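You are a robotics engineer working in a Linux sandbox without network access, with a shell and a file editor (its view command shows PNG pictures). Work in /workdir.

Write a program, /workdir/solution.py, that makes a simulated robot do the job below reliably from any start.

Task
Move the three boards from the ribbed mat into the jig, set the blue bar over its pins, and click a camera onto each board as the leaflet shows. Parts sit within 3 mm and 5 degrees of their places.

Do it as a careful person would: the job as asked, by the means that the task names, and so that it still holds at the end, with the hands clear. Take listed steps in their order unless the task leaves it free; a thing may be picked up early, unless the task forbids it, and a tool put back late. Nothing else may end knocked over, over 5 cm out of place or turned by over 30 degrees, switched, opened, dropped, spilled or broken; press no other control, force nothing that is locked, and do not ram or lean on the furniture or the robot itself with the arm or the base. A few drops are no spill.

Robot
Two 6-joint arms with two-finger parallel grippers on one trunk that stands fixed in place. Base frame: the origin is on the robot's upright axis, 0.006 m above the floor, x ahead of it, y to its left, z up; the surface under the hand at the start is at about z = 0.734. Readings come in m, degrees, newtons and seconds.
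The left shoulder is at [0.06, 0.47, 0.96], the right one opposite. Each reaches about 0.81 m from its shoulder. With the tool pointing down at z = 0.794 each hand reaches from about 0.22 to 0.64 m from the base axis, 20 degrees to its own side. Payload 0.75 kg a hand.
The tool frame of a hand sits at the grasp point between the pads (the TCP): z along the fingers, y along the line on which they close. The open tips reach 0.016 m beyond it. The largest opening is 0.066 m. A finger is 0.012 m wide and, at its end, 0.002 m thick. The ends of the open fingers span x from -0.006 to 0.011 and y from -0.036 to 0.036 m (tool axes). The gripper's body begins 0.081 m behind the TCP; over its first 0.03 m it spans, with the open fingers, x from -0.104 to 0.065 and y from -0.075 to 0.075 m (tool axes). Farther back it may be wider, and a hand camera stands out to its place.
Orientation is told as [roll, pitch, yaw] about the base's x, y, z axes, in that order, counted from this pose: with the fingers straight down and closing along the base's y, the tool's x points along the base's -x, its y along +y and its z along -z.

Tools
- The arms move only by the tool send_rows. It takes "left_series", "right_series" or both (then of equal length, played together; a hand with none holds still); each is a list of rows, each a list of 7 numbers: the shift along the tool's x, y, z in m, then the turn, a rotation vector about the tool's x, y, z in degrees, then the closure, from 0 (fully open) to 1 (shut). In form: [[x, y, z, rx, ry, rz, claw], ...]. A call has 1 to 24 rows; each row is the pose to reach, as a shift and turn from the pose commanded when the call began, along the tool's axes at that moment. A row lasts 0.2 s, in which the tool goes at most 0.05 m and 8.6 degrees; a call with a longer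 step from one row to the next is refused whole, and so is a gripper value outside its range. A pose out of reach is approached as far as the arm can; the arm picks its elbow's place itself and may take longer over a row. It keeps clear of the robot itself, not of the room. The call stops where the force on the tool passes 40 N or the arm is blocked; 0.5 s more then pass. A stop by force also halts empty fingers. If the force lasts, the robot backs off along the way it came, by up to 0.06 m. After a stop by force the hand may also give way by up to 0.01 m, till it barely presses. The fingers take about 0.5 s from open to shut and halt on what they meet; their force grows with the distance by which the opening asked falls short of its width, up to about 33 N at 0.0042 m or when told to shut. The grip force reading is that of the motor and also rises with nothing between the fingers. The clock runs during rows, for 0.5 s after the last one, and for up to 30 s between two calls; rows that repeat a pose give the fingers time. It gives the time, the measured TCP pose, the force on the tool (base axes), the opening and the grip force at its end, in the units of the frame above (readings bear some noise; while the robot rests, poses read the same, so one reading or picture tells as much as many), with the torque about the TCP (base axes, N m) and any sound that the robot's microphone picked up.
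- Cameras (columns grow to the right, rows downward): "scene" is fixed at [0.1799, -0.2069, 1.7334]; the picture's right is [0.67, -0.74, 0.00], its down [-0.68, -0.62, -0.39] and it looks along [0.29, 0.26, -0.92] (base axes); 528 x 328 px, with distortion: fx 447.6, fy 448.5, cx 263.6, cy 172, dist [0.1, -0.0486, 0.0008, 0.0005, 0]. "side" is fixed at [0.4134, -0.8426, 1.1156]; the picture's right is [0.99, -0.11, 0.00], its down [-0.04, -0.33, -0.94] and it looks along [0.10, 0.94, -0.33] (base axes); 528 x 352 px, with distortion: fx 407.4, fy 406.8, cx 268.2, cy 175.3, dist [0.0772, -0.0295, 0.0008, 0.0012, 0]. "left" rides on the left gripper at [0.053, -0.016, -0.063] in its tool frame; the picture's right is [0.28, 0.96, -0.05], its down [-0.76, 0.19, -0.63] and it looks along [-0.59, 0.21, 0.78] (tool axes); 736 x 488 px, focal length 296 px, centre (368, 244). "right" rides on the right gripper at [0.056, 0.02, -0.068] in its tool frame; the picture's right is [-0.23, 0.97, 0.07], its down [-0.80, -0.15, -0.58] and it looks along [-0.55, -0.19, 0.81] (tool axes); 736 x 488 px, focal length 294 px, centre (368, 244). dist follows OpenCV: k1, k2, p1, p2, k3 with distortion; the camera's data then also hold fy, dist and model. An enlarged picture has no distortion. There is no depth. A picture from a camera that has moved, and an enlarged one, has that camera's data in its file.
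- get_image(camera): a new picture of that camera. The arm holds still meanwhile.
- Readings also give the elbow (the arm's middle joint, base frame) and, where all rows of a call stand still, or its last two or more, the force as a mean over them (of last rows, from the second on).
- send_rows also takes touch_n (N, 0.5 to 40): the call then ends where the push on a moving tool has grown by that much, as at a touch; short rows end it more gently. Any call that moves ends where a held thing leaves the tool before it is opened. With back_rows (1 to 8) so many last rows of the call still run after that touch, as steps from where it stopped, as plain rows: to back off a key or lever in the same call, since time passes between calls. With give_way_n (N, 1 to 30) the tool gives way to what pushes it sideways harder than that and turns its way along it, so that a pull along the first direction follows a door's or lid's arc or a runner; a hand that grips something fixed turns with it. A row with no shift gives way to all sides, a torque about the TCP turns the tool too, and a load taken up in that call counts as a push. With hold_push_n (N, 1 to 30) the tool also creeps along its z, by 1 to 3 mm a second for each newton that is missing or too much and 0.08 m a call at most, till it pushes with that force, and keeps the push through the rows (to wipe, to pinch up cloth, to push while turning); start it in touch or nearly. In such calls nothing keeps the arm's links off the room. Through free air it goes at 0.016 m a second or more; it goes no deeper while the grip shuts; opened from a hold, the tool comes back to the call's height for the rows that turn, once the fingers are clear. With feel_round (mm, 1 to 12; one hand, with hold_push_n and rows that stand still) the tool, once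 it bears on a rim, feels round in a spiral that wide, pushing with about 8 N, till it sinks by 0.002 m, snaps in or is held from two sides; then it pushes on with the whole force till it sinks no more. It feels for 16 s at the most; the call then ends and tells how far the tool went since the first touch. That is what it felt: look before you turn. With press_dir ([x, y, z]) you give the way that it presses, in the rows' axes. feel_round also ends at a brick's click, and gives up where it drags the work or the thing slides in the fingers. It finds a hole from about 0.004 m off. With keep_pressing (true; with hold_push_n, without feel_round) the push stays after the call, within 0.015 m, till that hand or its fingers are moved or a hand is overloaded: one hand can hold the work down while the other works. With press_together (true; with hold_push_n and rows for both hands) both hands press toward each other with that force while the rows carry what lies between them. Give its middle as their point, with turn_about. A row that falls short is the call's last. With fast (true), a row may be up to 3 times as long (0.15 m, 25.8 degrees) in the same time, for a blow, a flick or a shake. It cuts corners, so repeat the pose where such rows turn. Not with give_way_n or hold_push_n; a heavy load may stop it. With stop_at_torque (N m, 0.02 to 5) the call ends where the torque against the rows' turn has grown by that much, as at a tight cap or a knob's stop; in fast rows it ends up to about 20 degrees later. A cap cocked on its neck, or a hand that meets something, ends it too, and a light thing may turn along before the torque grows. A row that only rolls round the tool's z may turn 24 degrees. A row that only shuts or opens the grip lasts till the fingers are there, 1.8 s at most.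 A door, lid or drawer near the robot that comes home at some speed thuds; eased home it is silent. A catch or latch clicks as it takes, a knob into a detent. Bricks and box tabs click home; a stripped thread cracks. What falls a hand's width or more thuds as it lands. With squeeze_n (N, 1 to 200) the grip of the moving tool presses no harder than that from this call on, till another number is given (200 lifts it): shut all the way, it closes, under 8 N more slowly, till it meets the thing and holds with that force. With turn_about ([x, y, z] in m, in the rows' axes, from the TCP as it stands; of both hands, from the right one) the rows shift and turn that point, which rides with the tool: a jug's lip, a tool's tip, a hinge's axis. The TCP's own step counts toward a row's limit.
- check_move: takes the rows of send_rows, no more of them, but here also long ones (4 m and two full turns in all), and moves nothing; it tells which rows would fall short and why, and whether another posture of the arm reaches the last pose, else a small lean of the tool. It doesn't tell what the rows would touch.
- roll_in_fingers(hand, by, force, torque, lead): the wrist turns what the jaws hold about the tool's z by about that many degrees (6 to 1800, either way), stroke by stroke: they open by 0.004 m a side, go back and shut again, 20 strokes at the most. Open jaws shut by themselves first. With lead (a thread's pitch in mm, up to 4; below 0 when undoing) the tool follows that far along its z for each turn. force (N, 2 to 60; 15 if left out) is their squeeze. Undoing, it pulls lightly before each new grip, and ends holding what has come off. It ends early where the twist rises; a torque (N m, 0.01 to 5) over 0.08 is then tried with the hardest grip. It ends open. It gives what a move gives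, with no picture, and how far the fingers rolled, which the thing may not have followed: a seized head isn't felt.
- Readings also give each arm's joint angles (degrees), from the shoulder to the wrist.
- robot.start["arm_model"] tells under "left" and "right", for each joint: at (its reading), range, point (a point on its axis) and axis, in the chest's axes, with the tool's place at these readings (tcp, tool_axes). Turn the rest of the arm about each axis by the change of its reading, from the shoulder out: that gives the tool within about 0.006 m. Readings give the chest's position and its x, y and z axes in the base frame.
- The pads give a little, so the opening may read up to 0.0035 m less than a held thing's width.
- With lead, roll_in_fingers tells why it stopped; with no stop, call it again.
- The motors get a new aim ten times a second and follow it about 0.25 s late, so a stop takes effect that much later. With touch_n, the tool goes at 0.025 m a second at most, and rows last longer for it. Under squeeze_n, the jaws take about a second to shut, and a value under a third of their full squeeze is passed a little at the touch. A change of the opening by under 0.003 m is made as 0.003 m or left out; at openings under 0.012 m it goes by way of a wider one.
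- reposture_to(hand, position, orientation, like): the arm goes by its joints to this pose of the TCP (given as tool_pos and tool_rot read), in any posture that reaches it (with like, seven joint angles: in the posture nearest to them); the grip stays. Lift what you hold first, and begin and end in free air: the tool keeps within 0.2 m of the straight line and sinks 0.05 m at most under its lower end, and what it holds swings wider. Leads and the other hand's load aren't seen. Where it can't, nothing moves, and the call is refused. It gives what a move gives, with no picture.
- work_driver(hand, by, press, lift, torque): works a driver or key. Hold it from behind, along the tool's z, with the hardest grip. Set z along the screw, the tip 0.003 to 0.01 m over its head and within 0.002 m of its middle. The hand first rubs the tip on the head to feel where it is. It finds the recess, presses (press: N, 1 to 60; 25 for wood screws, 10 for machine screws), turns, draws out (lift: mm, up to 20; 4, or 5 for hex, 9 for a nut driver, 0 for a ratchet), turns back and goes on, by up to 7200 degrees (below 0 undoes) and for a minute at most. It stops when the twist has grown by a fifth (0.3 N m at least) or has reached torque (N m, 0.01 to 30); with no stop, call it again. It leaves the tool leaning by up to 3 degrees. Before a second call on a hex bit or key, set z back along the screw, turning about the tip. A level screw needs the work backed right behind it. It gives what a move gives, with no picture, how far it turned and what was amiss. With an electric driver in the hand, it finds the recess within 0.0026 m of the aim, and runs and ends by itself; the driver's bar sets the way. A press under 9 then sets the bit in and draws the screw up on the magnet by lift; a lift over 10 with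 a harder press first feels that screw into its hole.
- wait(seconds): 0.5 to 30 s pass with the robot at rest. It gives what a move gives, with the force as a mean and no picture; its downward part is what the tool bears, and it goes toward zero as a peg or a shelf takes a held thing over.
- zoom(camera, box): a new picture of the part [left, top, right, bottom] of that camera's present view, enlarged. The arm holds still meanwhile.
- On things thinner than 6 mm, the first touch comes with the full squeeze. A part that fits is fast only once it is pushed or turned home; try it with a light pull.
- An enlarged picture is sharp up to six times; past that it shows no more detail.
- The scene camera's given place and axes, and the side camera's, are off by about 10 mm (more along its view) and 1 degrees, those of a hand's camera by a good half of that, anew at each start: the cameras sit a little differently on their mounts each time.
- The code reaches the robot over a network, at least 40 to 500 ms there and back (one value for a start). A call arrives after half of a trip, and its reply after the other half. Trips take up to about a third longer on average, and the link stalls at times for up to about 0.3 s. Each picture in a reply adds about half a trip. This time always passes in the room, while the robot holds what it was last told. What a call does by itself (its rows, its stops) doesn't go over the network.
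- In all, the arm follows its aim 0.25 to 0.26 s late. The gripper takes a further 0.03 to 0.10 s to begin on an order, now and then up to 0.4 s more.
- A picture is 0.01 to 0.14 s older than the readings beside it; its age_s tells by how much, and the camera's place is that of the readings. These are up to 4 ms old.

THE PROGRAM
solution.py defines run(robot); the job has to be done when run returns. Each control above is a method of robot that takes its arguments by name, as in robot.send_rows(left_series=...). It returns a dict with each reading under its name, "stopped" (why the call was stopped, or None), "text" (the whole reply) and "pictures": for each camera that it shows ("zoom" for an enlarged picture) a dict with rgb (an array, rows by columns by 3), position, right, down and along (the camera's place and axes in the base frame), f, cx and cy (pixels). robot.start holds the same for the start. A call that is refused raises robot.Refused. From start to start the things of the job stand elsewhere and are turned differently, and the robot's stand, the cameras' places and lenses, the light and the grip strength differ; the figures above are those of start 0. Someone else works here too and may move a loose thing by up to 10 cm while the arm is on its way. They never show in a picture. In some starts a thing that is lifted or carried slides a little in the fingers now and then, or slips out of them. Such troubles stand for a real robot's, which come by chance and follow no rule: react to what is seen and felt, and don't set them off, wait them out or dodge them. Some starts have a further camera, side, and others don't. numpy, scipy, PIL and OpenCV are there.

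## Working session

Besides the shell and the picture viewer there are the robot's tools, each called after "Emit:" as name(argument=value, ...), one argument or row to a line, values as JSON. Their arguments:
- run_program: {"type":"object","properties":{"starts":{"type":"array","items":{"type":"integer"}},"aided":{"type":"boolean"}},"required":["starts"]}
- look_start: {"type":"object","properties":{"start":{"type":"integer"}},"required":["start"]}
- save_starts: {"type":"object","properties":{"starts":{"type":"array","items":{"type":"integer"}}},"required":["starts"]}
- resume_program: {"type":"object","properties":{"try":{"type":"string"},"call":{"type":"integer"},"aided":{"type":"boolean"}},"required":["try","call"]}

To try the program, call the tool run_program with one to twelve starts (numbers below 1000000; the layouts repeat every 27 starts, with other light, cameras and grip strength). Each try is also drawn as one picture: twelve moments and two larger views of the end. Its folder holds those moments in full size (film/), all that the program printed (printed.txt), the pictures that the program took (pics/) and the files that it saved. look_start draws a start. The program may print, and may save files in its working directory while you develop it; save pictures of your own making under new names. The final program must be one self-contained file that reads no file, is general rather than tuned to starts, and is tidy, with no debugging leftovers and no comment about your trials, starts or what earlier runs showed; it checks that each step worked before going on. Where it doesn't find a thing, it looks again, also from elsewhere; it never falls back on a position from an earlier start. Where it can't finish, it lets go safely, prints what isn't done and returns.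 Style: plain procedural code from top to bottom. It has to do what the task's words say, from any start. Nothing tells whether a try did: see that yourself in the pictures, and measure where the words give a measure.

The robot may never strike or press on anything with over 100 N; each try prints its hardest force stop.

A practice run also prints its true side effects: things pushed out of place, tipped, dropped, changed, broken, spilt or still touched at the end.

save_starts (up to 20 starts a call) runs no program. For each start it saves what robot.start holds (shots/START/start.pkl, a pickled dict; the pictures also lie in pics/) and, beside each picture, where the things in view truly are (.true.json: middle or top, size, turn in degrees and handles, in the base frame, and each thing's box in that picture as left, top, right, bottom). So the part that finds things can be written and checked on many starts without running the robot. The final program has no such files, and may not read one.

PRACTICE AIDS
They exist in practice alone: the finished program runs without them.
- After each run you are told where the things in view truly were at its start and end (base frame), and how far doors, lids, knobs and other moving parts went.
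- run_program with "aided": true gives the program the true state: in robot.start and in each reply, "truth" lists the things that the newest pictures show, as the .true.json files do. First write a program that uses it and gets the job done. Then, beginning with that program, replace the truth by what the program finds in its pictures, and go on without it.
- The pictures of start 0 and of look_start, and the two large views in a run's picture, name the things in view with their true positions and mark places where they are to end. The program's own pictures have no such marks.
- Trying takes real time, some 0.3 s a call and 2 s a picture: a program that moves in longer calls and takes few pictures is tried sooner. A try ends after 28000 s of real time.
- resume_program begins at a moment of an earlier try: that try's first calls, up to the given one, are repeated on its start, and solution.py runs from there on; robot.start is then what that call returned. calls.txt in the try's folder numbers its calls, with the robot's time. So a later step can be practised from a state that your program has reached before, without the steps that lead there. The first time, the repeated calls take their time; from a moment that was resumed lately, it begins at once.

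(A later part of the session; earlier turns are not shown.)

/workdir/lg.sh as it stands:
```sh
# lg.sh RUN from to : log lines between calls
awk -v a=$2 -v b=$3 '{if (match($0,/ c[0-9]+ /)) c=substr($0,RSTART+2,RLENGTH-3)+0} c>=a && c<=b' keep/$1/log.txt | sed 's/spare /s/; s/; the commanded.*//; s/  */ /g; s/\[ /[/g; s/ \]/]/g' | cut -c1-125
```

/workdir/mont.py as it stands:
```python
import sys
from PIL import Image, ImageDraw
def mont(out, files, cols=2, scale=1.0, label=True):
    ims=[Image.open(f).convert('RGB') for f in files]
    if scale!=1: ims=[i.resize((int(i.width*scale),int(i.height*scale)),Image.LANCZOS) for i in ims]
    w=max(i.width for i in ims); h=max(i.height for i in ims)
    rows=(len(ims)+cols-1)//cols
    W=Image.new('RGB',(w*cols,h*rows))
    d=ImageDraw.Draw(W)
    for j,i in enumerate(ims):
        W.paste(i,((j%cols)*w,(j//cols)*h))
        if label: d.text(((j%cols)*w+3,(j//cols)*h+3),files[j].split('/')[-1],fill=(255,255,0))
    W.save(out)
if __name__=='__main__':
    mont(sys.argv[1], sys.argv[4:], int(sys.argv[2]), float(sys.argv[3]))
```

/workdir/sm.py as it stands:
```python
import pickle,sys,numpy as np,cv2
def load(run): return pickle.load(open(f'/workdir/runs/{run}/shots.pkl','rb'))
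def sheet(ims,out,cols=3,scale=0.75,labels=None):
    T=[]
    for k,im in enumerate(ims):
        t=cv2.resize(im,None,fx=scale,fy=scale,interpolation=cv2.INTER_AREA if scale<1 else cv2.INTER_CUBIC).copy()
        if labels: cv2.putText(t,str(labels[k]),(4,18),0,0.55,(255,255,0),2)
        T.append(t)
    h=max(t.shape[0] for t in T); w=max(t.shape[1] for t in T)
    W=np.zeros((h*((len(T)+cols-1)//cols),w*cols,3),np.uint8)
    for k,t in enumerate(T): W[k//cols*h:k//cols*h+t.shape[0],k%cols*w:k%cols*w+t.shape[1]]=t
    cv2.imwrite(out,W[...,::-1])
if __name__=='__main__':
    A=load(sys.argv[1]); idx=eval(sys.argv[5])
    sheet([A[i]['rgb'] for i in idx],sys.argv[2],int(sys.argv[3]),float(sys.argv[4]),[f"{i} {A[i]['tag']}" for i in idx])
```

```bash
cd /workdir && cat vis.py; cat redo.py
```

```text
from itertools import product

import cv2
import numpy as np
from numpy.linalg import inv, norm
from scipy.spatial.transform import Rotation

# ---------------------------------------------------------------- poses (mm, degrees)


def pose(position=(0, 0, 0), turn=(0, 0, 0)):
    """4x4 pose from a position and a rotation vector."""
    T = np.eye(4)
    T[:3, :3] = Rotation.from_rotvec(turn, degrees=True).as_matrix()
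    T[:3, 3] = position
    return T


def from_axes(axes, position):
    return pose(1000 * np.array(position), Rotation.from_matrix(np.transpose(axes)).as_rotvec(degrees=True))


def raised(place, height):
    return pose((0, 0, height)) @ place


def turn_of(T):
    return Rotation.from_matrix(T[:3, :3]).as_rotvec(degrees=True)


def yaw_of(T):
    return np.degrees(np.arctan2(T[1, 0], T[0, 0]))


def apply(T, points):
    return np.asarray(points, float) @ T[:3, :3].T + T[:3, 3]


# ---------------------------------------------------------------- shapes of the things
# A shape is a list of edge samples: point, direction, height of the foot below it, tint.
# The tint is the change of colour met when crossing the edge from its right to its left.

TINTS = np.array([[.4, .4, .4], [-.4, -.4, -.4], [.5, .5, -1], [1, 0, -1], [-1, 0, 1], [0, -1, 1], [0, -.2, 1], [.4, -.9, 1]],
                 np.float32)
LIGHT, DARK, YELLOW, ORANGE, STEEL, BLUE, SKY, ROYAL = range(8)


def line(start, end, tint, step, foot=None):
    start, end = np.array(start, float), np.array(end, float)
    count = max(1, int(norm(end - start) / step))
    points = start + (end - start) * np.arange(1, count + 1)[:, None] / (count + 1)
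    feet = points[:, 2] if foot is None else np.full(count, foot)
    return np.c_[points, np.tile((end - start) / norm(end - start), (count, 1)), feet, np.full(count, tint)]


def patch(x0, x1, y0, y1, z, tint, step, foot=None, sides=(0, 1, 2, 3)):
    corners = [(x0, y0, z), (x1, y0, z), (x1, y1, z), (x0, y1, z), (x0, y0, z)]
    return np.vstack([line(corners[i], corners[i + 1], tint, step, foot) for i in sides])


def disc(x, y, z, radius, tint, count, foot=None):
    c, s = np.cos(np.arange(count) * 2 * np.pi / count), np.sin(np.arange(count) * 2 * np.pi / count)
    one = np.ones(count)
    return np.c_[x + radius * c, y + radius * s, z * one, -s, c, 0 * one, (z if foot is None else foot) * one, tint * one]


def print_frame(x0, x1, y0, y1, step, sides=(0, 1, 2, 3)):
    w = 0.24
    return np.vstack([patch(x0 - w, x1 + w, y0 - w, y1 + w, 0, LIGHT, step, sides=sides),
                      patch(x0 + w, x1 - w, y0 + w, y1 - w, 0, DARK, step, sides=sides)])


def moved(shape, place):
    points = apply(place, shape[:, :3])
    return np.c_[points, shape[:, 3:6] @ place[:3, :3].T, shape[:, 6] + points[:, 2] - shape[:, 2], shape[:, 7]]


def chamfered(face, crest, back):
    return (face, 0), (face, 16.2), (crest, 20.5), (back, 20.5), (back, 0)


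def outline(corners, eye, tint, step):
    """The edges that bound a convex body as seen from eye."""
    shadow = (corners - eye)[:, :2] / (eye[2] - corners[:, 2:])
    ring = corners[cv2.convexHull(np.float32(shadow), returnPoints=False)[:, 0]]
    return np.vstack([line(a, b, tint, step) for a, b in zip(ring, np.roll(ring, -1, axis=0))])


def fingers_shape(width):
    edges = []
    for side in (1, -1):
        corners = np.array([(12, 12.6, -9), (7.04, 1.66, 16), (7.04, .06, 16), (-2.94, .06, 16), (-17.06, 3.9, -24)])
        corners = ((corners + (0, width / 2, 0)) * (1, side, 1))[::side]
        edges += [line(a, b, DARK, 0.8) for a, b in zip(corners, corners[1:])]
    return np.vstack(edges)


BOARD_ROUGH = np.vstack([
    patch(-60.8, -28.8, -30.1, 30.7, .5, LIGHT, 3), disc(46.5, 16.5, 4.5, 12.1, YELLOW, 24, foot=.6),
    disc(46.5, 16.5, 4.75, 9.85, STEEL, 20), patch(45, 53.5, -20.1, -11.9, 3.6, LIGHT, 3)])
BOARD_FINE = np.vstack(
    [disc(-33.1 - 7.6 * i, y, .67, 1, DARK, 8) for i in range(4) for y in (22, 7.8, -6.8, -21)]
    + [disc(-22.5, y, 0, 1.69, LIGHT, 12) for y in np.arange(-17, 19, 5)]
    + [disc(x, y, 0, 2.65, LIGHT, 16) for x, y in ((57.5, -23.1), (5.5, 27), (2.5, -26.5), (-25, 25.5), (-25.5, -24))]
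    + [print_frame(-18, 26, -17, 24, 2), print_frame(28.38, 34.19, -13.84, -1.19, 1)])
MODULE_EDGES = np.vstack([
    disc(0, 0, 4.44, 3.27, DARK, 36, foot=4), disc(0, 0, 4.44, 1.33, BLUE, 12),
    patch(-15.86, -14.91, -7.4, 2.37, .79, LIGHT, .45), patch(-13.3, -5, -3.02, 3.02, .26, ORANGE, .6, sides=(0, 2)),
    line((-7.53, 2.3, .37), (-7.53, -2.3, .37), BLUE, .6), line((-13.5, -2.8, .79), (-13.5, 2.8, .79), STEEL, .6, foot=.26)])
SLOTS = (92, 0, -92)
JIG_EDGES = np.vstack(
    [patch(-105.7, 105.7, -155.7, 155.7, 0, ORANGE, 6, foot=-7.6)]
    + [patch(-87.6, 98, y - 21.8, y + 21.8, 9.7, STEEL, 6, foot=0, sides=(0, 1, 2)) for y in SLOTS])
JIG_POSTS = [np.array(corners) * (1, side, 1) + (0, slot, 0) for slot in SLOTS for side in (1, -1) for corners in (
    *([(x, y, z) for x in ends for y, z in chamfered(30.9, 33.5, 36.6)] for ends in ((-67.8, -58.7), (2.1, 14.2))),
    [(x, y, z) for x, z in chamfered(24.7, 27.6, 29.8) for y in (27.9, 35)],
    [(x, y, z) for x, z in chamfered(-91.2, -94.3, -97.3) for y in (16, 25.1)])]
BAR_EDGES = np.vstack([patch(-148, 148, -7.7, 7.7, 0, ROYAL, 3, sides=(0, 2)), patch(-151.8, 151.8, -7.7, 7.7, 0, ROYAL, 1, sides=(1, 3)),
                       disc(-142, 0, 0, 4.72, DARK, 28), disc(142, 0, 0, 4.72, DARK, 28)])
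REST_EDGES = patch(-48, 48, -52, 52, 0, LIGHT, 4)

# ---------------------------------------------------------------- finding shapes in pictures

NARROWING = np.array([3, 2, 1.4, 1, 1])


def make_view(picture, correction=np.eye(4)):
    return {"pose": from_axes([picture["right"], picture["down"], picture["along"]], picture["position"]) @ correction,
            "f": picture["f"], "centre": np.array([picture["cx"], picture["cy"]]) - 0.5,
            "rgb": cv2.GaussianBlur(picture["rgb"].astype(np.float32), (0, 0), 0.7),
            "open": np.ones(picture["rgb"].shape[:2], np.uint8)}


def pixels(view, local):
    """Pixels of points given in the camera's axes."""
    return local[..., :2] / np.maximum(local[..., 2:], 1) * view["f"] + view["centre"]


def sample(image, at):
    at = at.astype(np.float32)
    return cv2.remap(image, at[..., 0], at[..., 1], cv2.INTER_LINEAR)


def count_shown(view, place, edges):
    return sample(view["open"], pixels(view, apply(inv(view["pose"]) @ place, edges[None, :, :3]))).sum()


def silhouette(shape, eye):
    """Edge points as seen from eye: a side that faces it shows its foot."""
    points = shape[:, :3].copy()
    facing = np.cross(eye - points, shape[:, 3:6])[:, 2] > 0
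    points[facing, 2] = shape[facing, 6]
    return points


def match_edges(view, shape, place, reach):
    """Looks across each edge of the shape for the step in colour that belongs to it."""
    to_camera = inv(view["pose"]) @ place
    points = silhouette(shape, inv(to_camera)[:3, 3])
    local = apply(to_camera, points)
    at = pixels(view, local)
    shown = (sample(view["open"], at[None])[0] > 0) & (local[:, 2] > 10)
    points, local, at, shape = points[shown], local[shown], at[shown], shape[shown]
    if not shown.any():
        return points, at, at, np.zeros(0, bool)
    along = pixels(view, local + 0.1 * shape[:, 3:6] @ to_camera[:3, :3].T) - at
    along /= norm(along, axis=1, keepdims=True)
    across = np.c_[along[:, 1], -along[:, 0]]
    span = int(np.clip(reach * view["f"] / np.median(local[:, 2]), 2, 40)) + 2
    steps = np.arange(-span, span + 1)
    strip = sum(sample(view["rgb"], at[:, None] + steps[:, None] * across[:, None] + k * along[:, None]) for k in (-1, 0, 1)) / 3
    rise = np.einsum("nsc,nc->ns", strip[:, 2:] - strip[:, :-2], TINTS[shape[:, 7].astype(int)])
    before, here, after = rise[:, :-2], rise[:, 1:-1], rise[:, 2:]
    merit = np.sqrt(here * ((here >= before) & (here > after) & (here > 7))) * np.exp(-(steps[2:-2] / span) ** 2)
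    best = np.arange(len(at)), merit.argmax(1)
    offset = steps[2:-2][best[1]] + (before - after)[best] / np.minimum(2 * (before - 2 * here + after)[best], -1e-6)
    return points, at + offset[:, None] * across, across, merit[best] > 0


def fit(sights, guess, reaches, leeway=(15, 15, 15, 3, 3, 10), place=None, least=0):
    """Pose at which the shapes lie on their edges in the views, and the share found of those in sight, or of the least expected."""
    place = guess if place is None else place
    stiffness = 1 / np.square(leeway)
    for reach in reaches:
        matches = [match_edges(view, shape, place, reach) for view, shape in sights]
        for _ in range(3):
            drift = inv(guess) @ place
            normal, pull, hits = np.diag(stiffness), stiffness * np.r_[drift[:3, 3], turn_of(drift)], []
            for (view, _), (points, edge, across, found) in zip(sights, matches):
                to_camera = inv(view["pose"]) @ place
                local = apply(to_camera, points)
                scale = view["f"] / local[:, 2]
                error = ((pixels(view, local) - edge) * across).sum(1)
                slope = scale[:, None] * np.c_[across, -(across * local[:, :2]).sum(1) / local[:, 2]] @ to_camera[:3, :3]
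                slope = np.c_[slope, np.radians(np.cross(points, slope))]
                spread = np.maximum(0.6, reach * scale / 2.5)
                weight = found / (1 + (error / spread) ** 2) ** 2 / (2 * spread) ** 2
                normal += slope.T @ (slope * weight[:, None])
                pull += slope.T @ (weight * error)
                hits += list(found & (abs(error) < np.maximum(1, reach * scale / 2)))
            change = -np.linalg.solve(normal, pull)
            place = place @ pose(change[:3], change[3:])
    return place, np.sum(hits) / max(len(hits), least, 60)


def best_of(results):
    return max(results, key=lambda result: result[1])


def top_view(view, frame, half, grain):
    """The picture laid on the plane z = 0 of frame: rows run along y, columns along x."""
    xs, ys = (np.arange(-n, n + 1) * grain for n in np.ceil(np.divide(half, grain)))
    local = apply(inv(view["pose"]) @ frame, np.stack(np.broadcast_arrays(xs, ys[:, None], 0), -1))
    at = pixels(view, local)
    blur = 0.4 * grain * view["f"] / norm(view["pose"][:3, 3] - frame[:3, 3])
    shown = cv2.erode(sample(view["open"], at) * (local[..., 2] > 10), np.ones((5, 5)))
    return sample(cv2.GaussianBlur(view["rgb"], (0, 0), blur), at), shown


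def scan(view, shape, guess, reach, twist, grain, count=1):
    """The likeliest poses of the shape in its plane, within reach and twist of the guess."""
    eye = apply(inv(guess), view["pose"][:3, 3])
    rim = int(norm(shape[:, :3], axis=1).max() * 1.2 / grain) + 2
    turns = np.linspace(-twist, twist, 2 * int(twist * rim / 150) + 3)
    image, shown = top_view(view, guess, np.ones(2) * reach + rim * grain, grain)
    image = cv2.GaussianBlur(image, (0, 0), 1)
    angles = np.arange(16) * np.pi / 8
    answer = {}
    for tint in np.unique(shape[:, 7]):
        down, right = np.gradient(image @ TINTS[int(tint)])
        gain = shown / (np.hypot(down, right) + 1 + image.mean(2) / 25)
        answer[tint] = [((right * np.cos(a) + down * np.sin(a)) * gain).astype(np.float32) for a in angles]
    size = np.subtract(shown.shape, 2 * rim)
    best, best_turn = np.full(size, -1e9, np.float32), np.zeros(size)
    for turn in turns:
        turned = pose(turn=(0, 0, turn))
        points = silhouette(shape, apply(inv(turned), eye))
        points = apply(turned, [points, points + shape[:, 3:6]])
        points, onward = eye + (points - eye) * eye[2] / (eye[2] - points[..., 2:])
        cells = np.clip(np.round(points[:, :2] / grain).astype(int) + rim, 0, 2 * rim)
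        facing = np.round(np.arctan2((onward - points)[:, 0], (points - onward)[:, 1]) * 8 / np.pi).astype(int) % 16
        score = np.zeros(size, np.float32)
        for (x, y), way, tint in zip(cells, facing, shape[:, 7]):
            score += answer[tint][way][y:y + size[0], x:x + size[1]]
        best_turn[score > best] = turn
        best = np.maximum(best, score)
    best -= np.float32(0.06 * best.max() * norm(np.indices(size).T / size - 0.5, axis=2).T)
    places = []
    for _ in range(count):
        y, x = np.unravel_index(best.argmax(), size)
        places.append(guess @ pose(((x - size[1] // 2) * grain, (y - size[0] // 2) * grain, 0), (0, 0, best_turn[y, x])))
        cv2.circle(best, (int(x), int(y)), rim // 2, -1e9, -1)
    return places


def yellow(rgb):
    red, green, blue = np.moveaxis(rgb, -1, 0)
    return (blue < 0.58 * green) & (red > 0.9 * green) & (red < 1.24 * green)


def tumbled_boards(view, bench):
    """Poses for boards that lie askew: any yellow ring may hold a coin cell, with the white keypad in some direction from it."""
    turns = Rotation.from_euler("xyz", list(product(range(-50, 51, 10), range(-48, 25, 6), range(0, 360, 3))), degrees=True)
    square, coin = patch(-1, 1, -1, 1, 0, LIGHT, .3)[:, :3], np.array([46.5, 16.5, 3])
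    rims = [(square * (16 + out, 30 + out, 1) - (44.8, 0, 0) - coin) @ turns.inv().as_matrix() for out in (-3, 3)]
    rings, places = cv2.dilate(np.uint8(yellow(view["rgb"])), np.ones((5, 5))), []
    for ring in cv2.findContours(rings, cv2.RETR_EXTERNAL, cv2.CHAIN_APPROX_NONE)[0]:
        (middle, radius), fits = cv2.minEnclosingCircle(ring), []
        for blur in (1.5, 2.5, 3.5, 4.5):
            centre = apply(view["pose"], np.r_[middle - view["centre"], view["f"]] * 12.2 / max(radius - blur, 1))
            if -20 < centre[2] - bench < 140:
                inside, outside = (sample(view["rgb"].min(2), pixels(view, apply(inv(view["pose"]), centre + rim))) for rim in rims)
                for turn in turns[np.argsort((outside - inside).clip(-60).sum(1))[:4]].as_rotvec(degrees=True):
                    fits.append(fit([(view, BOARD_ROUGH)], pose(centre, turn) @ pose(-coin), (6, 4.5, 3, 2, 1.5)))
        places += [place for place, _ in sorted(fits, key=lambda result: result[1])[-2:]]
    return places


def shape_from(eye, edges, kind):
    """The edges, with the outlines of the kind's posts, as far as none of its covers hides them from eye."""
    shape = np.vstack([edges] + [outline(post, eye, SKY, 3) for post in kind.get("posts", ())])
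    for frame, box in kind.get("covers", ()):
        start, ends = apply(inv(frame), eye), apply(inv(frame), silhouette(shape, eye))
        crossings = (np.reshape(box, (3, 2)).T[:, None] - start) / (ends - start)
        entering, leaving = crossings.min(0).max(1), crossings.max(0).min(1)
        shape = shape[(entering > leaving) | (leaving > 0.999)]
    return shape


def jog(view, kind, place, share):
    """A poor fit may rest on part of the edges only, so it is tried anew, turned and moved about those."""
    eye = apply(inv(place), view["pose"][:3, 3])
    stages = [(shape_from(eye, edges, kind), grain) for edges, grain in kind["stages"]]
    least = count_shown(view, place, stages[-1][0])
    while 0.1 < share < 0.65:
        points, _, _, found = match_edges(view, stages[-1][0], place, 2 * stages[-1][1])
        pivot, results = points[found].sum(0) / max(found.sum(), 1), []
        for sign, (shift, *turn) in product((1, -1), np.diag([0.05, 2 * kind["sway"], 4, 4])):
            trial = start = place @ pose(pivot + sign * shift * (eye - pivot), sign * np.array(turn)) @ pose(-pivot)
            for shape, grain in stages:
                trial, merit = fit([(view, shape)], start, grain * NARROWING, (15, 15, 10, kind["sway"], 3, 5), trial, least)
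            results.append((trial, merit))
        if best_of(results)[1] < share + 0.025:
            break
        place, share = best_of(results)
    return place, share


def home_in(view, kind, guesses, reach, twist):
    """Scans and fits ever finer shapes round one guess after another; gives the best pose and its share of edges found."""
    along, across = np.ones(2) * reach
    stages = [stage for stage in kind["stages"][:-1] if along > 2.5 * stage[1]] + kind["stages"][-1:]
    leeway = (along, across, min(along / 3, 10), kind["sway"], 2, twist)
    results = []
    for guess in guesses:
        place, near = guess, (reach, twist)
        for stage, (edges, grain) in enumerate(stages):
            shape = shape_from(apply(inv(place), view["pose"][:3, 3]), edges, kind)
            place = scan(view, shape, place, *near, grain)[0]
            prior = prior if stage else place
            least = count_shown(view, guesses[0], shape) if along <= 5 else 0
            place, share = fit([(view, shape)], prior, grain * NARROWING, leeway, place, least)
            near = (2 * grain, 2)
        results.append(jog(view, kind, place, share))
        if best_of(results)[1] > 0.85 - 0.05 * len(results):
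            break
    return max(results, key=lambda result: result[1] - 0.03 * norm((result[0] - guesses[0])[:3, 3]) / along)
"""offline: redo home_in on saved overlays: python redo.py run '(i,j)' cols ; writes v/a.png"""
import sys,pickle,glob
from job import *
from sm import sheet
np.set_printoptions(suppress=True,precision=1)
KINDS={k['name']:k for k in (BOARD,BAR,CAMERA,JIG,REST)}
def draw(view, kind, place):
    shape,reach=kind['stages'][-1]; shape=shape_from(apply(inv(place),view['pose'][:3,3]),shape,kind)
    im = np.clip(view['rgb'], 0, 255).astype(np.uint8); im[view['open'] == 0] = im[view['open'] == 0] // 2 + np.uint8((40, 0, 0))
    pts, edge, across, found = match_edges(view, shape, place, reach)
    if len(pts):
        at = pixels(view, apply(inv(view['pose']) @ place, pts)); good = found & (abs(((at - edge) * across).sum(1)) < 1.3)
        for (x, y), g in zip(at, good): cv2.circle(im, (int(round(x * 8)), int(round(y * 8))), 10, (0, 255, 0) if g else (255, 0, 255), -1, 16, 3)
    return im
def load(run,i):
    run=sorted(glob.glob(f'keep/*{run}')+glob.glob(f'runs/*{run}'))[0]
    v,kind,guess,reach,twist,leeway,place,share=pickle.load(open(f'{run}/ov/{i}.pkl','rb'))
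    v['rgb']=cv2.imdecode(v['rgb'],1).astype(np.float32); v['open']=cv2.imdecode(v['open'],0)
    return v,KINDS[kind] if isinstance(kind,str) else kind,guess,reach,twist,place,share
if __name__=='__main__':
    ims=[];idx=list(eval(sys.argv[2]))
    for i in idx:
        v,kind,guess,reach,twist,place,share=load(sys.argv[1],i)
        p,q=home_in(v,kind,guess,reach,twist); d=inv(guess[0])@p
        print(i,kind['name'],f'q {share:.2f}->{q:.2f}',d[:3,3],turn_of(d),'vs old',(inv(place)@p)[:3,3]); ims.append(draw(v,kind,p))
    cols=int(sys.argv[3]) if len(sys.argv)>3 else 2
    sheet(ims,'v/a.png',cols,min(1,1600/736/cols),idx)
```

```bash
cd /workdir && cat runs/058_start31/printed.txt | head -30; sh lg.sh 058_start31 225 420
```

```text
c302 the hand did not get to its goal
c351 the hand did not get to its goal
c381 the left row 19 (left hand): the held thing left the tool
c612 Giving up, as no bar could be put in its place
c613 Not done: the bar, camera 1, camera 2, camera 3
real 1148 cpu 227
 #82 c225 jig bring_over r32 q0.73 d[-7. -3.4 -14.1] [-7.7 5.6 6.5]
bring_over bar [60.8 -100. 60.] [5.4 7.8 -6.5]
 #83 c228 bar check_hold r(5, 1.2) q0.73 d[0.4 0. -1.6] [-0.1 0.9 -0.]
 #84 c229 jig bring_over r14 q0.70 d[14.5 -5.1 16.] [-0.3 -1.1 0.9]
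bring_over bar [-5.8 -13.3 37.7] [-1.1 1.3 -1.]
 #85 c231 bar check_hold r(5, 1.2) q0.74 d[0.2 0.2 2.2] [-0.2 -0.7 0.]
 #86 c232 jig bring_over r8 q0.68 d[-0.1 -0.7 0.5] [-0. 0.3 -0.]
bring_over bar [-1.7 -0.8 37.8] [0.2 -0.5 -0.]
tilt [0. 0. 0.] gripforce 32.5 corner [-80.4 -0.1 -10.9]
 nudge c233 [-0.3 -5. -6.7] miss [-1.5 1.4 -3.3] s[44.9] F[-3.0, 2.8, -0.8] w15.4
 nudge c234 [1.5 -1.4 3.3] miss [-1.2 1.3 -3.] s[45.] F[0.0, 0.7, -3.2] w15.4
 nudge c235 [1.2 -1.3 3.] miss [0.4 -0.6 -0.3] s[45.4] F[2.9, -2.8, -2.9] w15.4
 #87 c236 bar check_hold r(5, 1.2) q0.74 d[0.9 0.1 -0.2] [-0.1 0.4 -0.1]
 #88 c237 jig hover r2 q0.65 d[0.6 1.2 0.] [0. -0.1 0.1]
hover bar [4.8 -1.8 32.1] [-0.4 -1.6 -0.2]
 nudge c239 [-0.6 2.4 -4.4] miss [-0.9 -0.1 0.7] s[45.] F[-1.8, 2.2, -0.2] w15.4
 nudge c240 [0.9 0.1 -0.7] miss [-0.8 -0.2 0.3] s[44.9] F[-3.1, 3.0, -0.2] w15.4
 nudge c241 [0.8 0.2 -0.3] miss [1.2 -0.5 -0.8] s[44.5] F[0.2, 0.3, -1.7] w15.4
 nudge c242 [-1.2 0.5 0.] miss [-0.8 0.8 -1.3] s[44.2] F[-3.4, 2.7, -1.0] w15.4
 nudge c243 [0.8 -0.8 2.] miss [-0.6 0.7 -1.3] s[44.2] F[0.1, -1.1, -2.9] w15.4
 nudge c244 [0.6 -0.7 0.] miss [0.3 0.1 0.2] s[44.1] F[-2.5, 2.4, -0.9] w15.4
 #89 c245 bar check_hold r(5, 1.2) q0.67 d[-0.7 0.1 -0.] [-0. -0.1 0.]
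 #90 c246 jig hover r2 q0.63 d[0.3 0.2 -0.1] [0. -0.1 -0.1]
hover bar [1.5 -1.2 25.9] [-0.6 -0.8 0.1]
 nudge c248 [0.2 -0.4 -25.4] miss [2.3 1.2 3.7] s[39.7] F[-3.0, 2.9, 2.4] w15.4
 press c249 5 moved [0.1 0. -0.2] F[0.0, 0.8, 6.6] q[61.2 51.7] w15.4
 rattle c250 2.0 moved [-0.2 0. -0.1]
 #91 c251 bar check_hold r(5, 1.2) q0.57 d[0.6 0.2 -0.3] [0. 0.3 0.1]
 #92 c252 jig press_home r3 q0.63 d[2.2 2.2 0.1] [0.1 -0.1 0.3]
press_home bar [1.7 0.5 3.8] [-0.8 -0.5 -0.]
 press c253 5 moved [0. 0. 0.] F[-2.0, 1.6, 4.7] q[61.3 51.6] w15.4
 rattle c254 3.0 moved [-0. -0.2 -0.2]
 #93 c255 bar check_hold r(5, 1.2) q0.57 d[0.1 0.1 -0.1] [0. 0. 0.1]
 #94 c256 jig press_home r3 q0.65 d[-0. -0.2 0.1] [-0. -0. -0.]
press_home bar [1.9 0.4 3.1] [-1.2 -0.2 -0.1]
 press c257 5 moved [0.1 0. 0.] F[-0.7, 1.4, 10.1] q[61.7 50.8] w15.4
 rattle c258 4.0 moved [-0.4 -0.4 -0.4]
 #95 c259 bar check_hold r(5, 1.2) q0.61 d[1.3 0.2 0.4] [-0.1 0.4 0.1]
 #96 c260 jig press_home r3 q0.64 d[-0.2 -0.2 -0.1] [0. 0. -0.1]
press_home bar [3.3 0.1 3.1] [-1.3 0.3 -0.1]
 nudge c264 [-2.9 3. -4.6] miss [0.3 -0.7 0.7] s[43.1] F[-3.5, 2.2, -0.9] w15.4
 #97 c265 bar check_hold r(5, 1.2) q0.71 d[-2.4 -0. -0.3] [0. -0.4 -0.]
 #98 c266 jig hover r2 q0.67 d[-2.4 -2.6 0.2] [0. 0.1 -0.3]
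hover bar [-1.1 1.2 28.7] [-1.3 0.5 0.4]
 nudge c267 [-1.1 -4. -3.1] miss [1. -0.9 2.2] s[42.6] F[-0.8, 0.2, -1.1] w15.4
 nudge c268 [-1. 0.9 -2.2] miss [-0.8 1.5 -2.1] s[41.8] F[-4.1, 3.3, -1.4] w15.4
 nudge c269 [0.8 -1.5 2.1] miss [-0.2 0.4 0.5] s[41.7] F[0.0, -0.3, -2.7] w15.4
 #99 c270 bar check_hold r(5, 1.2) q0.69 d[-0.3 -0. -0.2] [0. 0. 0.]
 #100 c271 jig hover r2 q0.65 d[0.2 0.4 0.1] [0.1 0.4 0.1]
hover bar [1.7 -1.7 25.6] [-1.8 -0.1 -0.1]
 nudge c273 [0.4 -0.4 -26.1] miss [7. -6.3 24.] s[40.1] F[-4.9, 3.8, 15.7] w15.4
 press c274 6 moved [0. 0. 0.1] F[-1.1, 1.3, 10.6] q[60.9 48.1] w15.4
 rattle c275 2.4 moved [-0.6 0.2 -0.]
 #101 c276 bar check_hold r(5, 1.2) q0.69 d[0.4 0.1 -0.1] [0. 0.9 -0.]
 #102 c277 jig press_home r3 q0.68 d[-0.3 0. -0.2] [-0.3 -0.2 -0.]
press_home bar [9.6 4.8 26.2] [-1.5 -0.9 0.2]
 press c278 6 moved [0. -0.1 0.] F[-0.2, 0.2, 5.4] q[61.1 47.9] w15.4
 rattle c279 3.6 moved [-0.1 -0.1 -0.4]
 #103 c280 bar check_hold r(5, 1.2) q0.68 d[-0.2 0.1 -2.] [-0.1 0.8 0.1]
 #104 c281 jig press_home r3 q0.70 d[0.1 -0.2 -0.1] [0. 0. 0.]
press_home bar [9.3 4.7 23.7] [-1.8 -0. 0.5]
 press c282 6 moved [0. 0.1 0.] F[-0.9, 1.4, 9.5] q[61.2 47.7] w15.4
 rattle c283 4.8 moved [0. -0.6 -0.4]
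 #105 c284 bar check_hold r(5, 1.2) q0.69 d[-0.2 -0.3 0.1] [-0.1 0.1 -0.2]
 #106 c285 jig press_home r3 q0.70 d[-0.1 0. -0.1] [0.1 -0. -0.1]
press_home bar [9.6 3.9 23.6] [-1.9 -0. -0.]
 nudge c290 [-7.5 8.1 -27.8] miss [-0.3 -0.2 1.7] s[39.3] F[-4.5, 2.9, 0.5] w15.4
 #107 c291 bar check_hold r(5, 1.2) q0.75 d[-0.6 -0.2 -0.] [0. -0.1 -0.1]
 #108 c292 jig hover r2 q0.66 d[-1.3 -0.9 0.1] [-0.1 -0.2 -0.2]
hover bar [2.3 1. 28.3] [-4. 2.6 0.9]
 nudge c293 [-0.6 -1.1 -5.7] miss [1.3 2.3 -1.3] s[37.6] F[-4.4, 2.4, 0.0] w15.4
 nudge c294 [-1.3 -2.3 0.] miss [1.2 2. -0.5] s[37.3] F[-3.5, 4.1, -1.7] w15.4
 nudge c295 [-1.2 -2. 0.] miss [1.1 1.8 0.] s[37.4] F[-2.7, 3.2, 0.7] w15.4
 nudge c296 [-1.1 -1.8 0.] miss [1.1 1.8 0.] s[37.4] F[-4.3, 2.9, -0.5] w15.4
 nudge c297 [-1.1 -1.8 0.] miss [1.1 1.4 0.3] s[37.4] F[-3.1, 2.5, -0.3] w15.4
 nudge c298 [-1.1 -1.4 0.] miss [1.6 0.8 0.4] s[37.4] F[-0.3, 1.2, -0.3] w15.4
 nudge c299 [-1.6 -0.8 0.] miss [2.1 0.7 0.6] s[37.3] F[0.6, 0.7, -0.1] w15.4
 nudge c300 [-2.1 -0.7 0.] miss [0.8 1. 0.1] s[37.4] F[-4.0, 3.1, 0.0] w15.4
 nudge c301 [-0.8 -1. 0.] miss [0.9 1. 0.2] s[37.4] F[-3.0, 2.8, -1.4] w15.4
 nudge c302 [-0.9 -1. 0.] miss [1.2 1. 0.2] s[37.3] F[-2.2, 3.7, -0.4] w15.4
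Trying again, as the hand did not get to its goal
plan bar [510. 12.6 857.8] cost 6.3 left lean 11 flip 
== state 304 set_in cpu 63
 #109 c306 bar check_hold r(5, 1.2) q0.74 d[0. -0.4 -0.7] [-0. -0.9 -0.3]
 #110 c307 jig bring_over r42 q0.68 d[-1.2 -3.1 0.9] [-0.4 -0.1 -0.1]
bring_over bar [-1.5 -1.9 68.3] [-0.5 -0.4 -0.2]
 #111 c310 bar check_hold r(5, 1.2) q0.75 d[-0.4 -0.2 0.1] [0. -0.1 -0.2]
 #112 c311 jig bring_over r14 q0.67 d[0.5 1.5 -1.2] [0.4 0. 0.1]
bring_over bar [-0.2 0.7 53.4] [-0.1 -0.1 0.1]
 #113 c313 bar check_hold r(5, 1.2) q0.76 d[-0.2 -0.2 0.1] [0. -0.1 -0.1]
 #114 c314 jig bring_over r8 q0.63 d[1.1 2.1 0.2] [-0. 0.2 0.2]
bring_over bar [0.7 -2.6 36.8] [0.2 -0.1 -0.]
tilt [0. 0. 0.] gripforce 33.5 corner [-78.4 0. -9.5]
 nudge c315 [1.1 -2.4 -6.6] miss [1.1 0.8 -1.4] s[45.8] F[0.2, -0.7, -0.4] w15.4
 #115 c316 bar check_hold r(5, 1.2) q0.69 d[0.3 -0.2 0.2] [0. 0. -0.2]
 #116 c317 jig hover r2 q0.64 d[1. 1. 0.1] [0.2 -0. 0.2]
hover bar [2.8 -1. 29.3] [0.4 -0.6 0.1]
 nudge c318 [-0.6 0.3 -2.7] miss [0.1 0.1 -0.4] s[45.3] F[-2.1, 1.9, -0.7] w15.4
 #117 c319 bar check_hold r(5, 1.2) q0.69 d[0.2 -0.2 0.1] [0. 0.1 -0.1]
 #118 c320 jig hover r2 q0.63 d[0.4 0.3 0.] [-0.1 -0.1 0.1]
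hover bar [2.6 -1.6 26.2] [0.2 -0.3 -0.1]
 nudge c322 [0. 0.4 -26.5] miss [1.9 1.7 2.1] s[40.3] F[-2.8, 3.0, 2.8] w15.4
 press c323 5 moved [0.1 0.1 -0.1] F[-1.5, -0.2, 7.5] q[60.9 52.4] w15.4
 rattle c324 2.0 moved [-0.2 -0.1 -0.1]
 #119 c325 bar check_hold r(5, 1.2) q0.59 d[1.9 -0. 1.6] [0. -0.1 -0.1]
 #120 c326 jig press_home r3 q0.65 d[2.2 2. -0.2] [0.2 -0.2 0.2]
press_home bar [2.5 0.3 3.5] [-0.5 -0.1 -0.1]
 press c327 5 moved [-0.1 0.1 0.] F[-1.2, 1.2, 6.9] q[61.1 52.] w15.4
 rattle c328 3.0 moved [-0.4 0.2 -0.2]
 #121 c329 bar check_hold r(5, 1.2) q0.66 d[0.1 -0.1 0.4] [-0.1 -0.2 -0.2]
 #122 c330 jig press_home r3 q0.64 d[-0.1 -0.2 -0.] [0. 0. -0.]
press_home bar [2.1 -0.2 3.] [-1.1 0.1 -0.2]
 press c331 5 moved [-0.1 0.1 0.] F[0.1, 0.5, 9.8] q[61.5 51.2] w15.4
 rattle c332 4.0 moved [-0.5 0.4 -0.2]
 #123 c333 bar check_hold r(5, 1.2) q0.58 d[-1.7 0.3 1.8] [-0.1 -1.3 0.2]
 #124 c334 jig press_home r3 q0.62 d[-0.1 0.2 0.1] [-0. -0.1 0.]
press_home bar [0.1 -0.2 4.] [-1.6 -0.8 0.1]
 nudge c338 [2.3 0.1 -2.5] miss [-1.3 -0.9 -0.6] s[43.1] F[-3.1, 1.2, -0.9] w15.4
 nudge c339 [1.3 0.9 0.] miss [-0.8 -0.9 -0.1] s[43.] F[-1.5, 0.7, -1.5] w15.4
 #125 c340 bar check_hold r(5, 1.2) q0.70 d[0. 0.1 -4.1] [-0.1 2.8 0.1]
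 #126 c341 jig hover r2 q0.65 d[-2.9 -3. -0.] [-0.1 0.2 -0.3]
hover bar [0.6 0.1 25.3] [-0.8 2.4 0.2]
 nudge c342 [-0.8 -2.5 -2.4] miss [0.6 1.5 -0.9] s[42.5] F[-2.6, 2.4, -1.3] w15.4
 nudge c343 [-0.6 -1.5 0.] miss [0.6 1.5 0.] s[42.4] F[-3.2, 2.3, -0.3] w15.4
 nudge c344 [-0.6 -1.5 0.] miss [1.4 1.5 0.2] s[42.3] F[-0.9, 1.3, -1.0] w15.4
 nudge c345 [-1.4 -1.5 0.] miss [0.7 1.5 -0.2] s[42.2] F[-2.7, 2.7, -1.2] w15.4
 nudge c346 [-0.7 -1.5 0.] miss [0.7 1.6 -0.7] s[42.] F[-1.0, 1.6, -0.7] w15.4
 nudge c347 [-0.7 -1.6 0.] miss [1.2 1.5 0.2] s[41.9] F[-0.9, 2.0, -0.3] w15.4
 nudge c348 [-1.2 -1.5 0.] miss [1.2 1.5 0.] s[42.] F[-0.5, 0.9, 0.1] w15.4
 nudge c349 [-1.2 -1.5 0.] miss [2. 1.7 -0.5] s[41.9] F[0.8, 1.0, 0.5] w15.4
 nudge c350 [-2. -1.7 0.] miss [1.1 1.7 -0.7] s[41.8] F[-1.8, 2.2, -1.0] w15.4
 nudge c351 [-1.1 -1.7 2.5] miss [0.5 1.4 -1.] s[41.9] F[4.2, -1.1, -3.0] w15.4
Trying again, as the hand did not get to its goal
plan bar [507.9 14.2 859.1] cost 8.6 left lean 11 flip ('spot', [390.0, -50.0, 759.0], -90)
 nudge c356 [0. 0. -5.] miss [0.2 -0.6 -0.3] s[46.3] F[-2.5, 2.4, 0.5] w15.4
 nudge c357 [-0.2 0.6 -5.] miss [0. -0.2 0.3] s[45.3] F[-1.4, 3.3, 1.6] w15.4
 nudge c358 [-0. 0.2 -5.] miss [0.3 0.1 1.6] s[44.6] F[-2.2, 2.2, 2.9] w15.4
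 nudge c359 [-0.3 -0.1 -5.] miss [0.3 -0. 5.] s[44.6] F[-4.5, 4.8, 8.4] w15.4
 out c362 moved [1.2 -0.8 29.9] w36.5
plan bar [395.4 -47.8 766.8] cost 0.5 left lean 10 flip 
 #127 c365 bar approach r32 q0.89 d[11.5 -6.3 3.5] [-0. -1.8 -1.2]
 #128 c367 bar approach r8 q0.91 d[-6.3 3.3 0.8] [-0. -1.9 0.8]
 #129 c369 bar approach r4 q0.91 d[-2.8 3.3 0.8] [-0. -0.3 0.4]
 nudge c370 [2.1 2.7 -6.8] miss [-1.6 0.1 -0.8] s[47.8] F[-2.5, 1.7, 0.8] w36.0
 nudge c371 [1.6 -0.1 0.] miss [-1.7 0.9 -2.1] s[47.4] F[-2.4, 3.5, 0.2] w36.0
 nudge c372 [1.7 -0.9 0.] miss [0.6 -1.2 -1.3] s[47.1] F[1.9, -1.3, 0.2] w36.0
 nudge c373 [-0.6 1.2 4.3] miss [-0.1 -0.7 1.5] s[48.4] F[1.6, -3.4, -2.4] w36.0
 #130 c374 bar approach r2 q0.90 d[-0.4 0.9 0.2] [-0. -0. 0.]
 nudge c376 [1. 0.5 -10.3] miss [1.8 -0.9 2.2] s[46.6] F[0.1, -0.8, 0.7] w36.0
 nudge c377 [-1.8 0.9 -2.2] miss [0.7 0.4 -0.4] s[46.2] F[-0.4, -1.0, 1.5] w36.0
 #131 c378 bar grasp r3 q0.88 d[-0.6 0.6 0.3] [-0. -0.1 0.1]
 #132 c380 bar check_hold r(5, 1.2) q0.89 d[0.2 0.1 0.6] [-0. -0.1 -0.1]
== state 380 set_in cpu 86
 !! 381 [] stopped in row 19 (left hand): the held thing left the tool
Trying again, as the left arm was stopped: stopped in row 19 (left hand): the held thing left the tool
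 out c384 moved [0.9 -0.8 43.1] w36.0
Giving up, as no bar could be put in its place
Not done: the bar, camera 1, camera 2, camera 3
```

```bash
cd /workdir && ls runs/ | tail -30; ls runs/058_start31 runs/058_start31/film; ls runs/058_start31/pics | tail -150 | head -40
```

```text
045_start12
046_start12
047_start12
048_start12
049_start12
050_start12
051_start12
052_start29
052_start30
052_start31
052_start35
052_start40
052_start42
052_start51
052_start53
053_start51
054_start51
055_start51
056_start51
057_start51
058_start11
058_start16
058_start17
058_start18
058_start19
058_start22
058_start30
058_start31
058_start40
058_start9
runs/058_start31:
calls.txt
film
film.png
log.txt
moves.pkl
ov
pics
printed.txt
solution.py
state129.pkl
state171.pkl
state205.pkl
state221.pkl
state304.pkl
state32.pkl
state380.pkl
state45.pkl
state74.pkl
state88.pkl

runs/058_start31/film:
00_0s.png
01_40s.png
02_79s.png
03_146s.png
04_216s.png
05_311s.png
06_435s.png
07_610s.png
08_790s.png
09_978s.png
10_1152s.png
11_1327s.png
469_zoom.json
469_zoom.png
471_zoom.json
471_zoom.png
474_zoom.json
474_zoom.png
477_zoom.json
477_zoom.png
480_zoom.json
480_zoom.png
483_zoom.json
483_zoom.png
487_zoom.json
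487_zoom.png
489_zoom.json
489_zoom.png
491_zoom.json
491_zoom.png
494_zoom.json
494_zoom.png
496_zoom.json
496_zoom.png
498_zoom.json
498_zoom.png
501_zoom.json
501_zoom.png
504_zoom.json
504_zoom.png
508_zoom.json
508_zoom.png
511_zoom.json
511_zoom.png
514_zoom.json
514_zoom.png
516_zoom.json
516_zoom.png
518_zoom.json
518_zoom.png
521_zoom.json
521_zoom.png
```

```bash
cd /workdir && ls runs/058_start31/pics | grep png | awk -F_ '$1>=380 && $1<=400'; grep -n "left the tool" keep/058_start11/log.txt; python mont.py v/a.png 2 1 runs/058_start31/pics/38[6-9]_zoom.png runs/058_start31/pics/39[0-3]_zoom.png runs/058_start31/film/11*
```

```text
385_zoom.png
386_zoom.png
169:    !! 226 [] stopped in row 4 (right hand): the held thing left the tool; the commanded pose is now the measured one
170:Trying again, as the right arm was stopped: stopped in row 4 (right hand): the held thing left the tool; the commanded pose is now the measured oneTraceback (most recent call last):
  File "/workdir/mont.py", line 15, in <module>
    mont(sys.argv[1], sys.argv[4:], int(sys.argv[2]), float(sys.argv[3]))
    ~~~~^^^^^^^^^^^^^^^^^^^^^^^^^^^^^^^^^^^^^^^^^^^^^^^^^^^^^^^^^^^^^^^^^
  File "/workdir/mont.py", line 4, in mont
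    ims=[Image.open(f).convert('RGB') for f in files]
         ~~~~~~~~~~^^^
    fp = builtins.open(filename, "rb")
FileNotFoundError: [Errno 2] No such file or directory: 'runs/058_start31/pics/39[0-3]_zoom.png'
```

View /workdir/v/a.png

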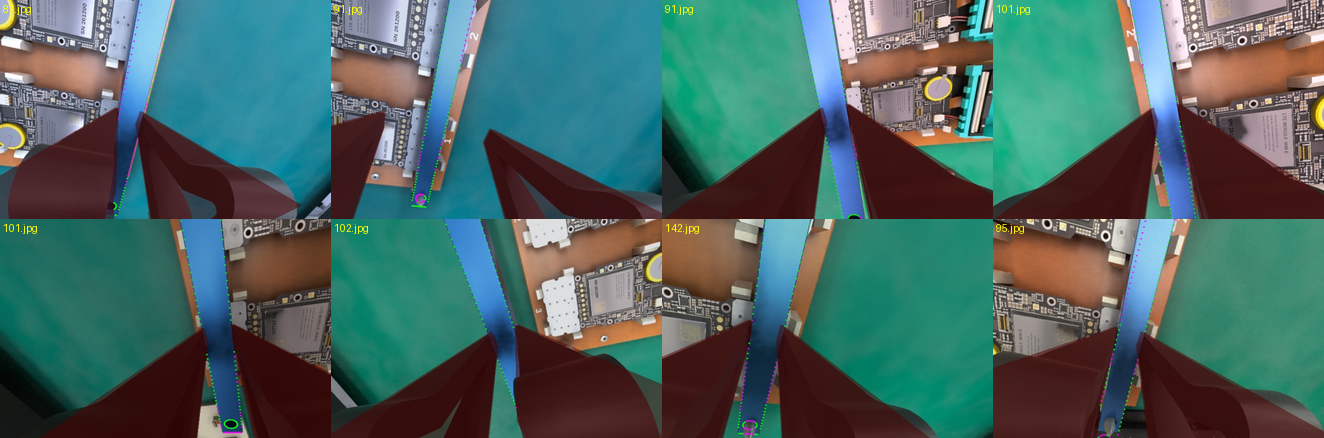

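```bash
cd /workdir && ls runs/058_start31/pics | grep png | tr '\n' ' ' | sed 's/_zoom.png//g'; echo; ls runs/058_start11/pics | grep png | tr '\n' ' '| sed 's/_zoom.png//g'; sed -n 378,395p runs/058_start31/calls.txt | cut -c1-150
```

```text
000_left.png 000_right.png 000_scene.png 000_side.png 006_left.png 007 008_right.png 009 012 013 014 015 019 020 021 023 025 028 029 033 035 038 039 042 044 047 049 053 055 060 061 065 066 069 070 072 073 076 077 082 083 089 090 096 098 100 103 105 107 114 115 118 119 122 123 126 127 142 143 148 149 154 155 160 163 165 167 169 171 193 195 197 199 201 203 208 209 212 213 216 217 222 223 228 229 233 234 240 241 246 249 251 253 256 258 261 262 266 267 269 270 274 275 284 285 291 292 295 296 299 300 306 307 311 312 318 319 322 323 326 327 334 335 349 350 354 355 357 358 360 361 363 364 369 370 374 375 378 379 385 386 412 414 416 421 425 428 437 439 441 443 445 448 450 452 454 456 459 461 463 466 469 471 474 477 480 483 487 489 491 494 496 498 501 504 508 511 514 516 518 521 523 525 529 532 535 538 541 543 545 548 551 553 556 559 562 565 568 570 572 576 578 580 583 586 589 592 595 597 600 603 605 607 610 613 616 619 622 625 627 630 632 634 637 640 643 646 649 652 654 657 659 661 664 667 670 
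000_left.png 000_right.png 000_scene.png 000_side.png 006_left.png 007 009_right.png 010 013 014 015 016 017 018 019 024 026 027 031 034 036 039 041 044 051 052 056 057 060 061 064 065 067 068 074 075 081 082 088 090 092 095 097 099 117 119 122 124 126 129 136 137 141 142 144 145 147 148 156 157 161 162 168 169 176 178 181 183 185 187 204 206 208 210 212 214 220 221 225 226 228 229 231 232 234 235 240 241 246 247 253 255 257 259 262 265 276 278 280 282 284 286 288 291 293 296 300 302 304 307 309 311 315 318 321 322 323 326 330 332 334 337 339 341 345 348 351 352 355 359 361 363 366 368 371 374 377 380 381 384 388 390 392 395 397 399 402 406 409 410 413 416 418 420 424 426 428 431 434 437 438 439 443 446 448 450 453 455 457 460 464 467 468 471 474 476 478 482 484 486 489 492 495 496 497 500 504 506 508 511 513 515 518 521 524 525 529 532 534 536 539 541 543 546 549 553 554 557 560 562 564 567 569 571 574 578 581 582 583 586 589 591 593 596 598 600 604 607 610 611 612 378 748.5 s zoom
379 750.1 s send_rows
380 750.1 s zoom
381 754.7 s send_rows
382 756.9 s send_rows
383 758.2 s send_rows
384 760.8 s send_rows
385 763.6 s send_rows
386 764.4 s reposture_to
387 769.8 s send_rows
388 771.5 s send_rows
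389 771.6 s zoom
390 774.0 s send_rows
391 774.0 s zoom
392 777.7 s send_rows
393 777.7 s zoom
394 781.7 s send_rows
395 781.8 s zoom
```

```bash
cd /workdir && python mont.py v/a.png 2 1 runs/058_start31/pics/41[24]_zoom.png runs/058_start11/pics/27[68]_zoom.png
```

```text
(no output)
```

View /workdir/v/a.png

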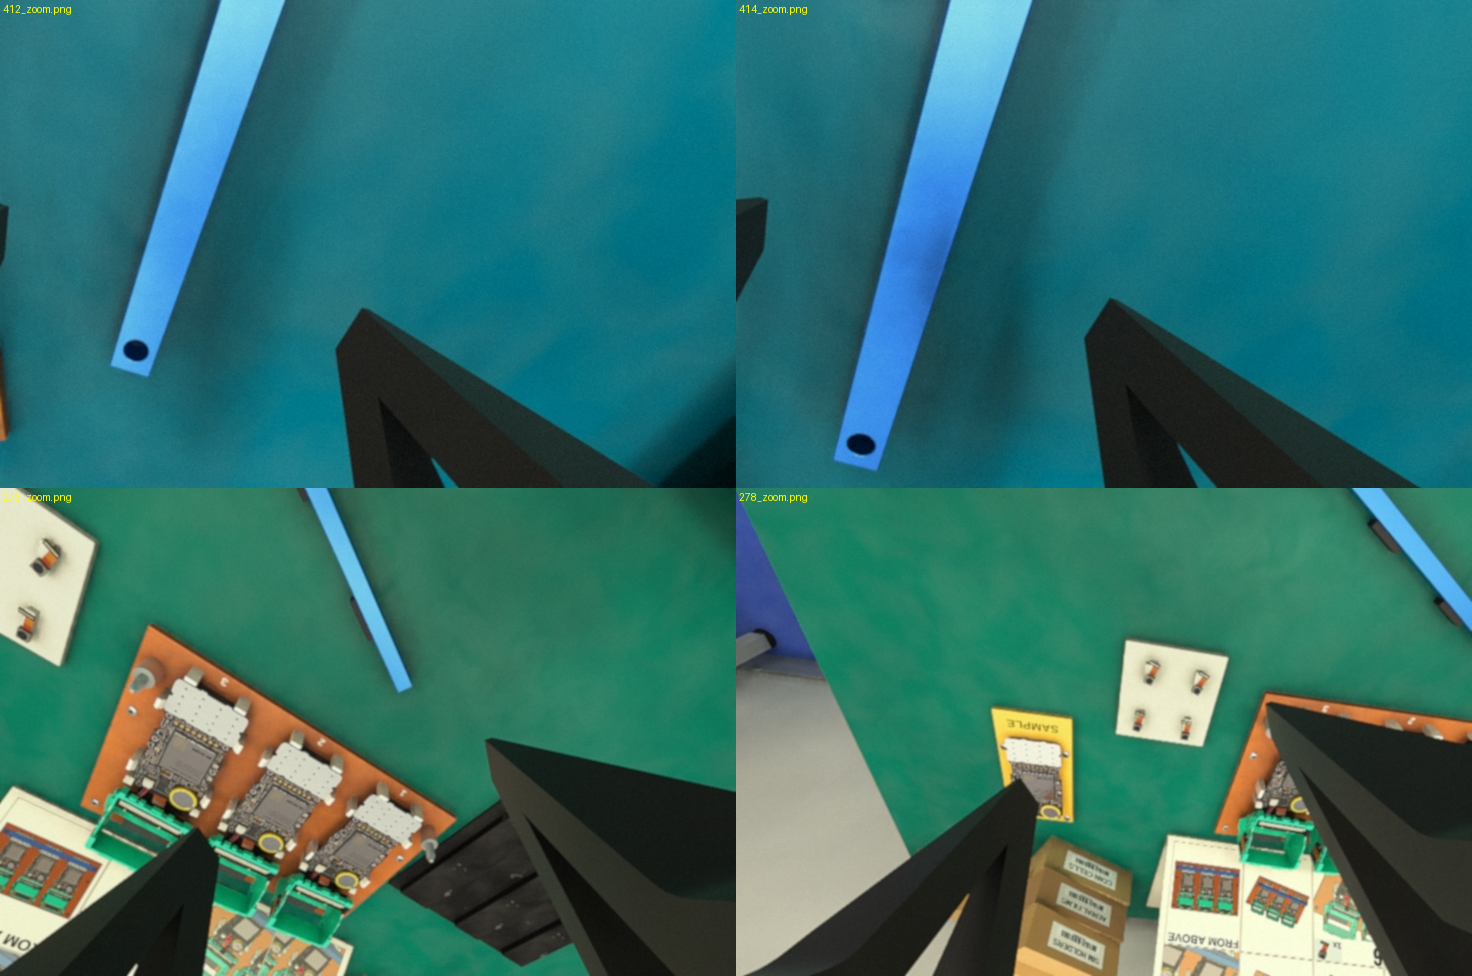

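```bash
cd /workdir && python mont.py v/a.png 2 1 runs/058_start31/pics/43[79]_zoom.png runs/058_start11/pics/262_zoom.png runs/058_start11/pics/28[0]_zoom.png; sh lg.sh 058_start11 205 232; grep -n -i "bar" runs/058_start11/*.txt | grep -v log.txt | head
```

```text
 out c205 moved [2. 0.5 32.1] w66.0
 #78 c207 board on_seat r16 q0.85 d[-2.5 1.6 -0.4] [0.2 -0.1 0.4]
 #79 c208 jig on_seat r16 q0.68 d[-3.1 1.8 -0.2] [0.1 0. 0.3]
check board [0.1 -0.1 0.] [0.1 -0.2 0.2]
== state 208 bar cpu 33
plan bar [383.6 -65.1 764.] cost 4.3 right lean 10 flip 
 #80 c213 bar approach r32 q0.81 d[-35.8 2.9 3.4] [0.1 1.8 -7.6]
 #81 c215 bar approach r8 q0.69 d[-3.9 6.7 -2.5] [0. 0.3 -0.]
 #82 c217 bar approach r4 q0.74 d[-8. -2.5 -1.3] [-0. 0. -0.2]
 nudge c218 [-4. -7.8 -8.8] miss [1.3 0.1 0.3] s[-6.9] F[0.2, -0.3, 0.3] w36.0
 #83 c219 bar approach r2 q0.72 d[-3. -0.9 -0.4] [-0. 0.4 0.]
 nudge c220 [-2.8 -3.3 -9.1] miss [0.3 0.5 1.] s[-6.3] F[-2.1, -0.8, 1.0] w36.0
 nudge c221 [-0.3 -0.5 -1.] miss [0.2 0.5 0.6] s[-6.5] F[0.1, -1.5, 1.2] w36.0
 #84 c222 bar grasp r3 q0.72 d[-5.2 -0.4 -0.5] [-0. 0.1 -0.]
 #85 c224 bar check_hold r(5, 1.2) q0.92 d[-1.2 -0.2 -1.4] [-0. -1.1 -0.1]
== state 224 set_in cpu 34
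 !! 226 [] stopped in row 4 (right hand): the held thing left the tool
Trying again, as the right arm was stopped: stopped in row 4 (right hand): the held thing left the tool
 out c229 moved [4.8 2.4 42.3] w36.0
runs/058_start11/printed.txt:2:c552 Giving up, as no bar could be put in its place
runs/058_start11/printed.txt:3:c553 Not done: the bar, camera 1, camera 2, camera 3
```

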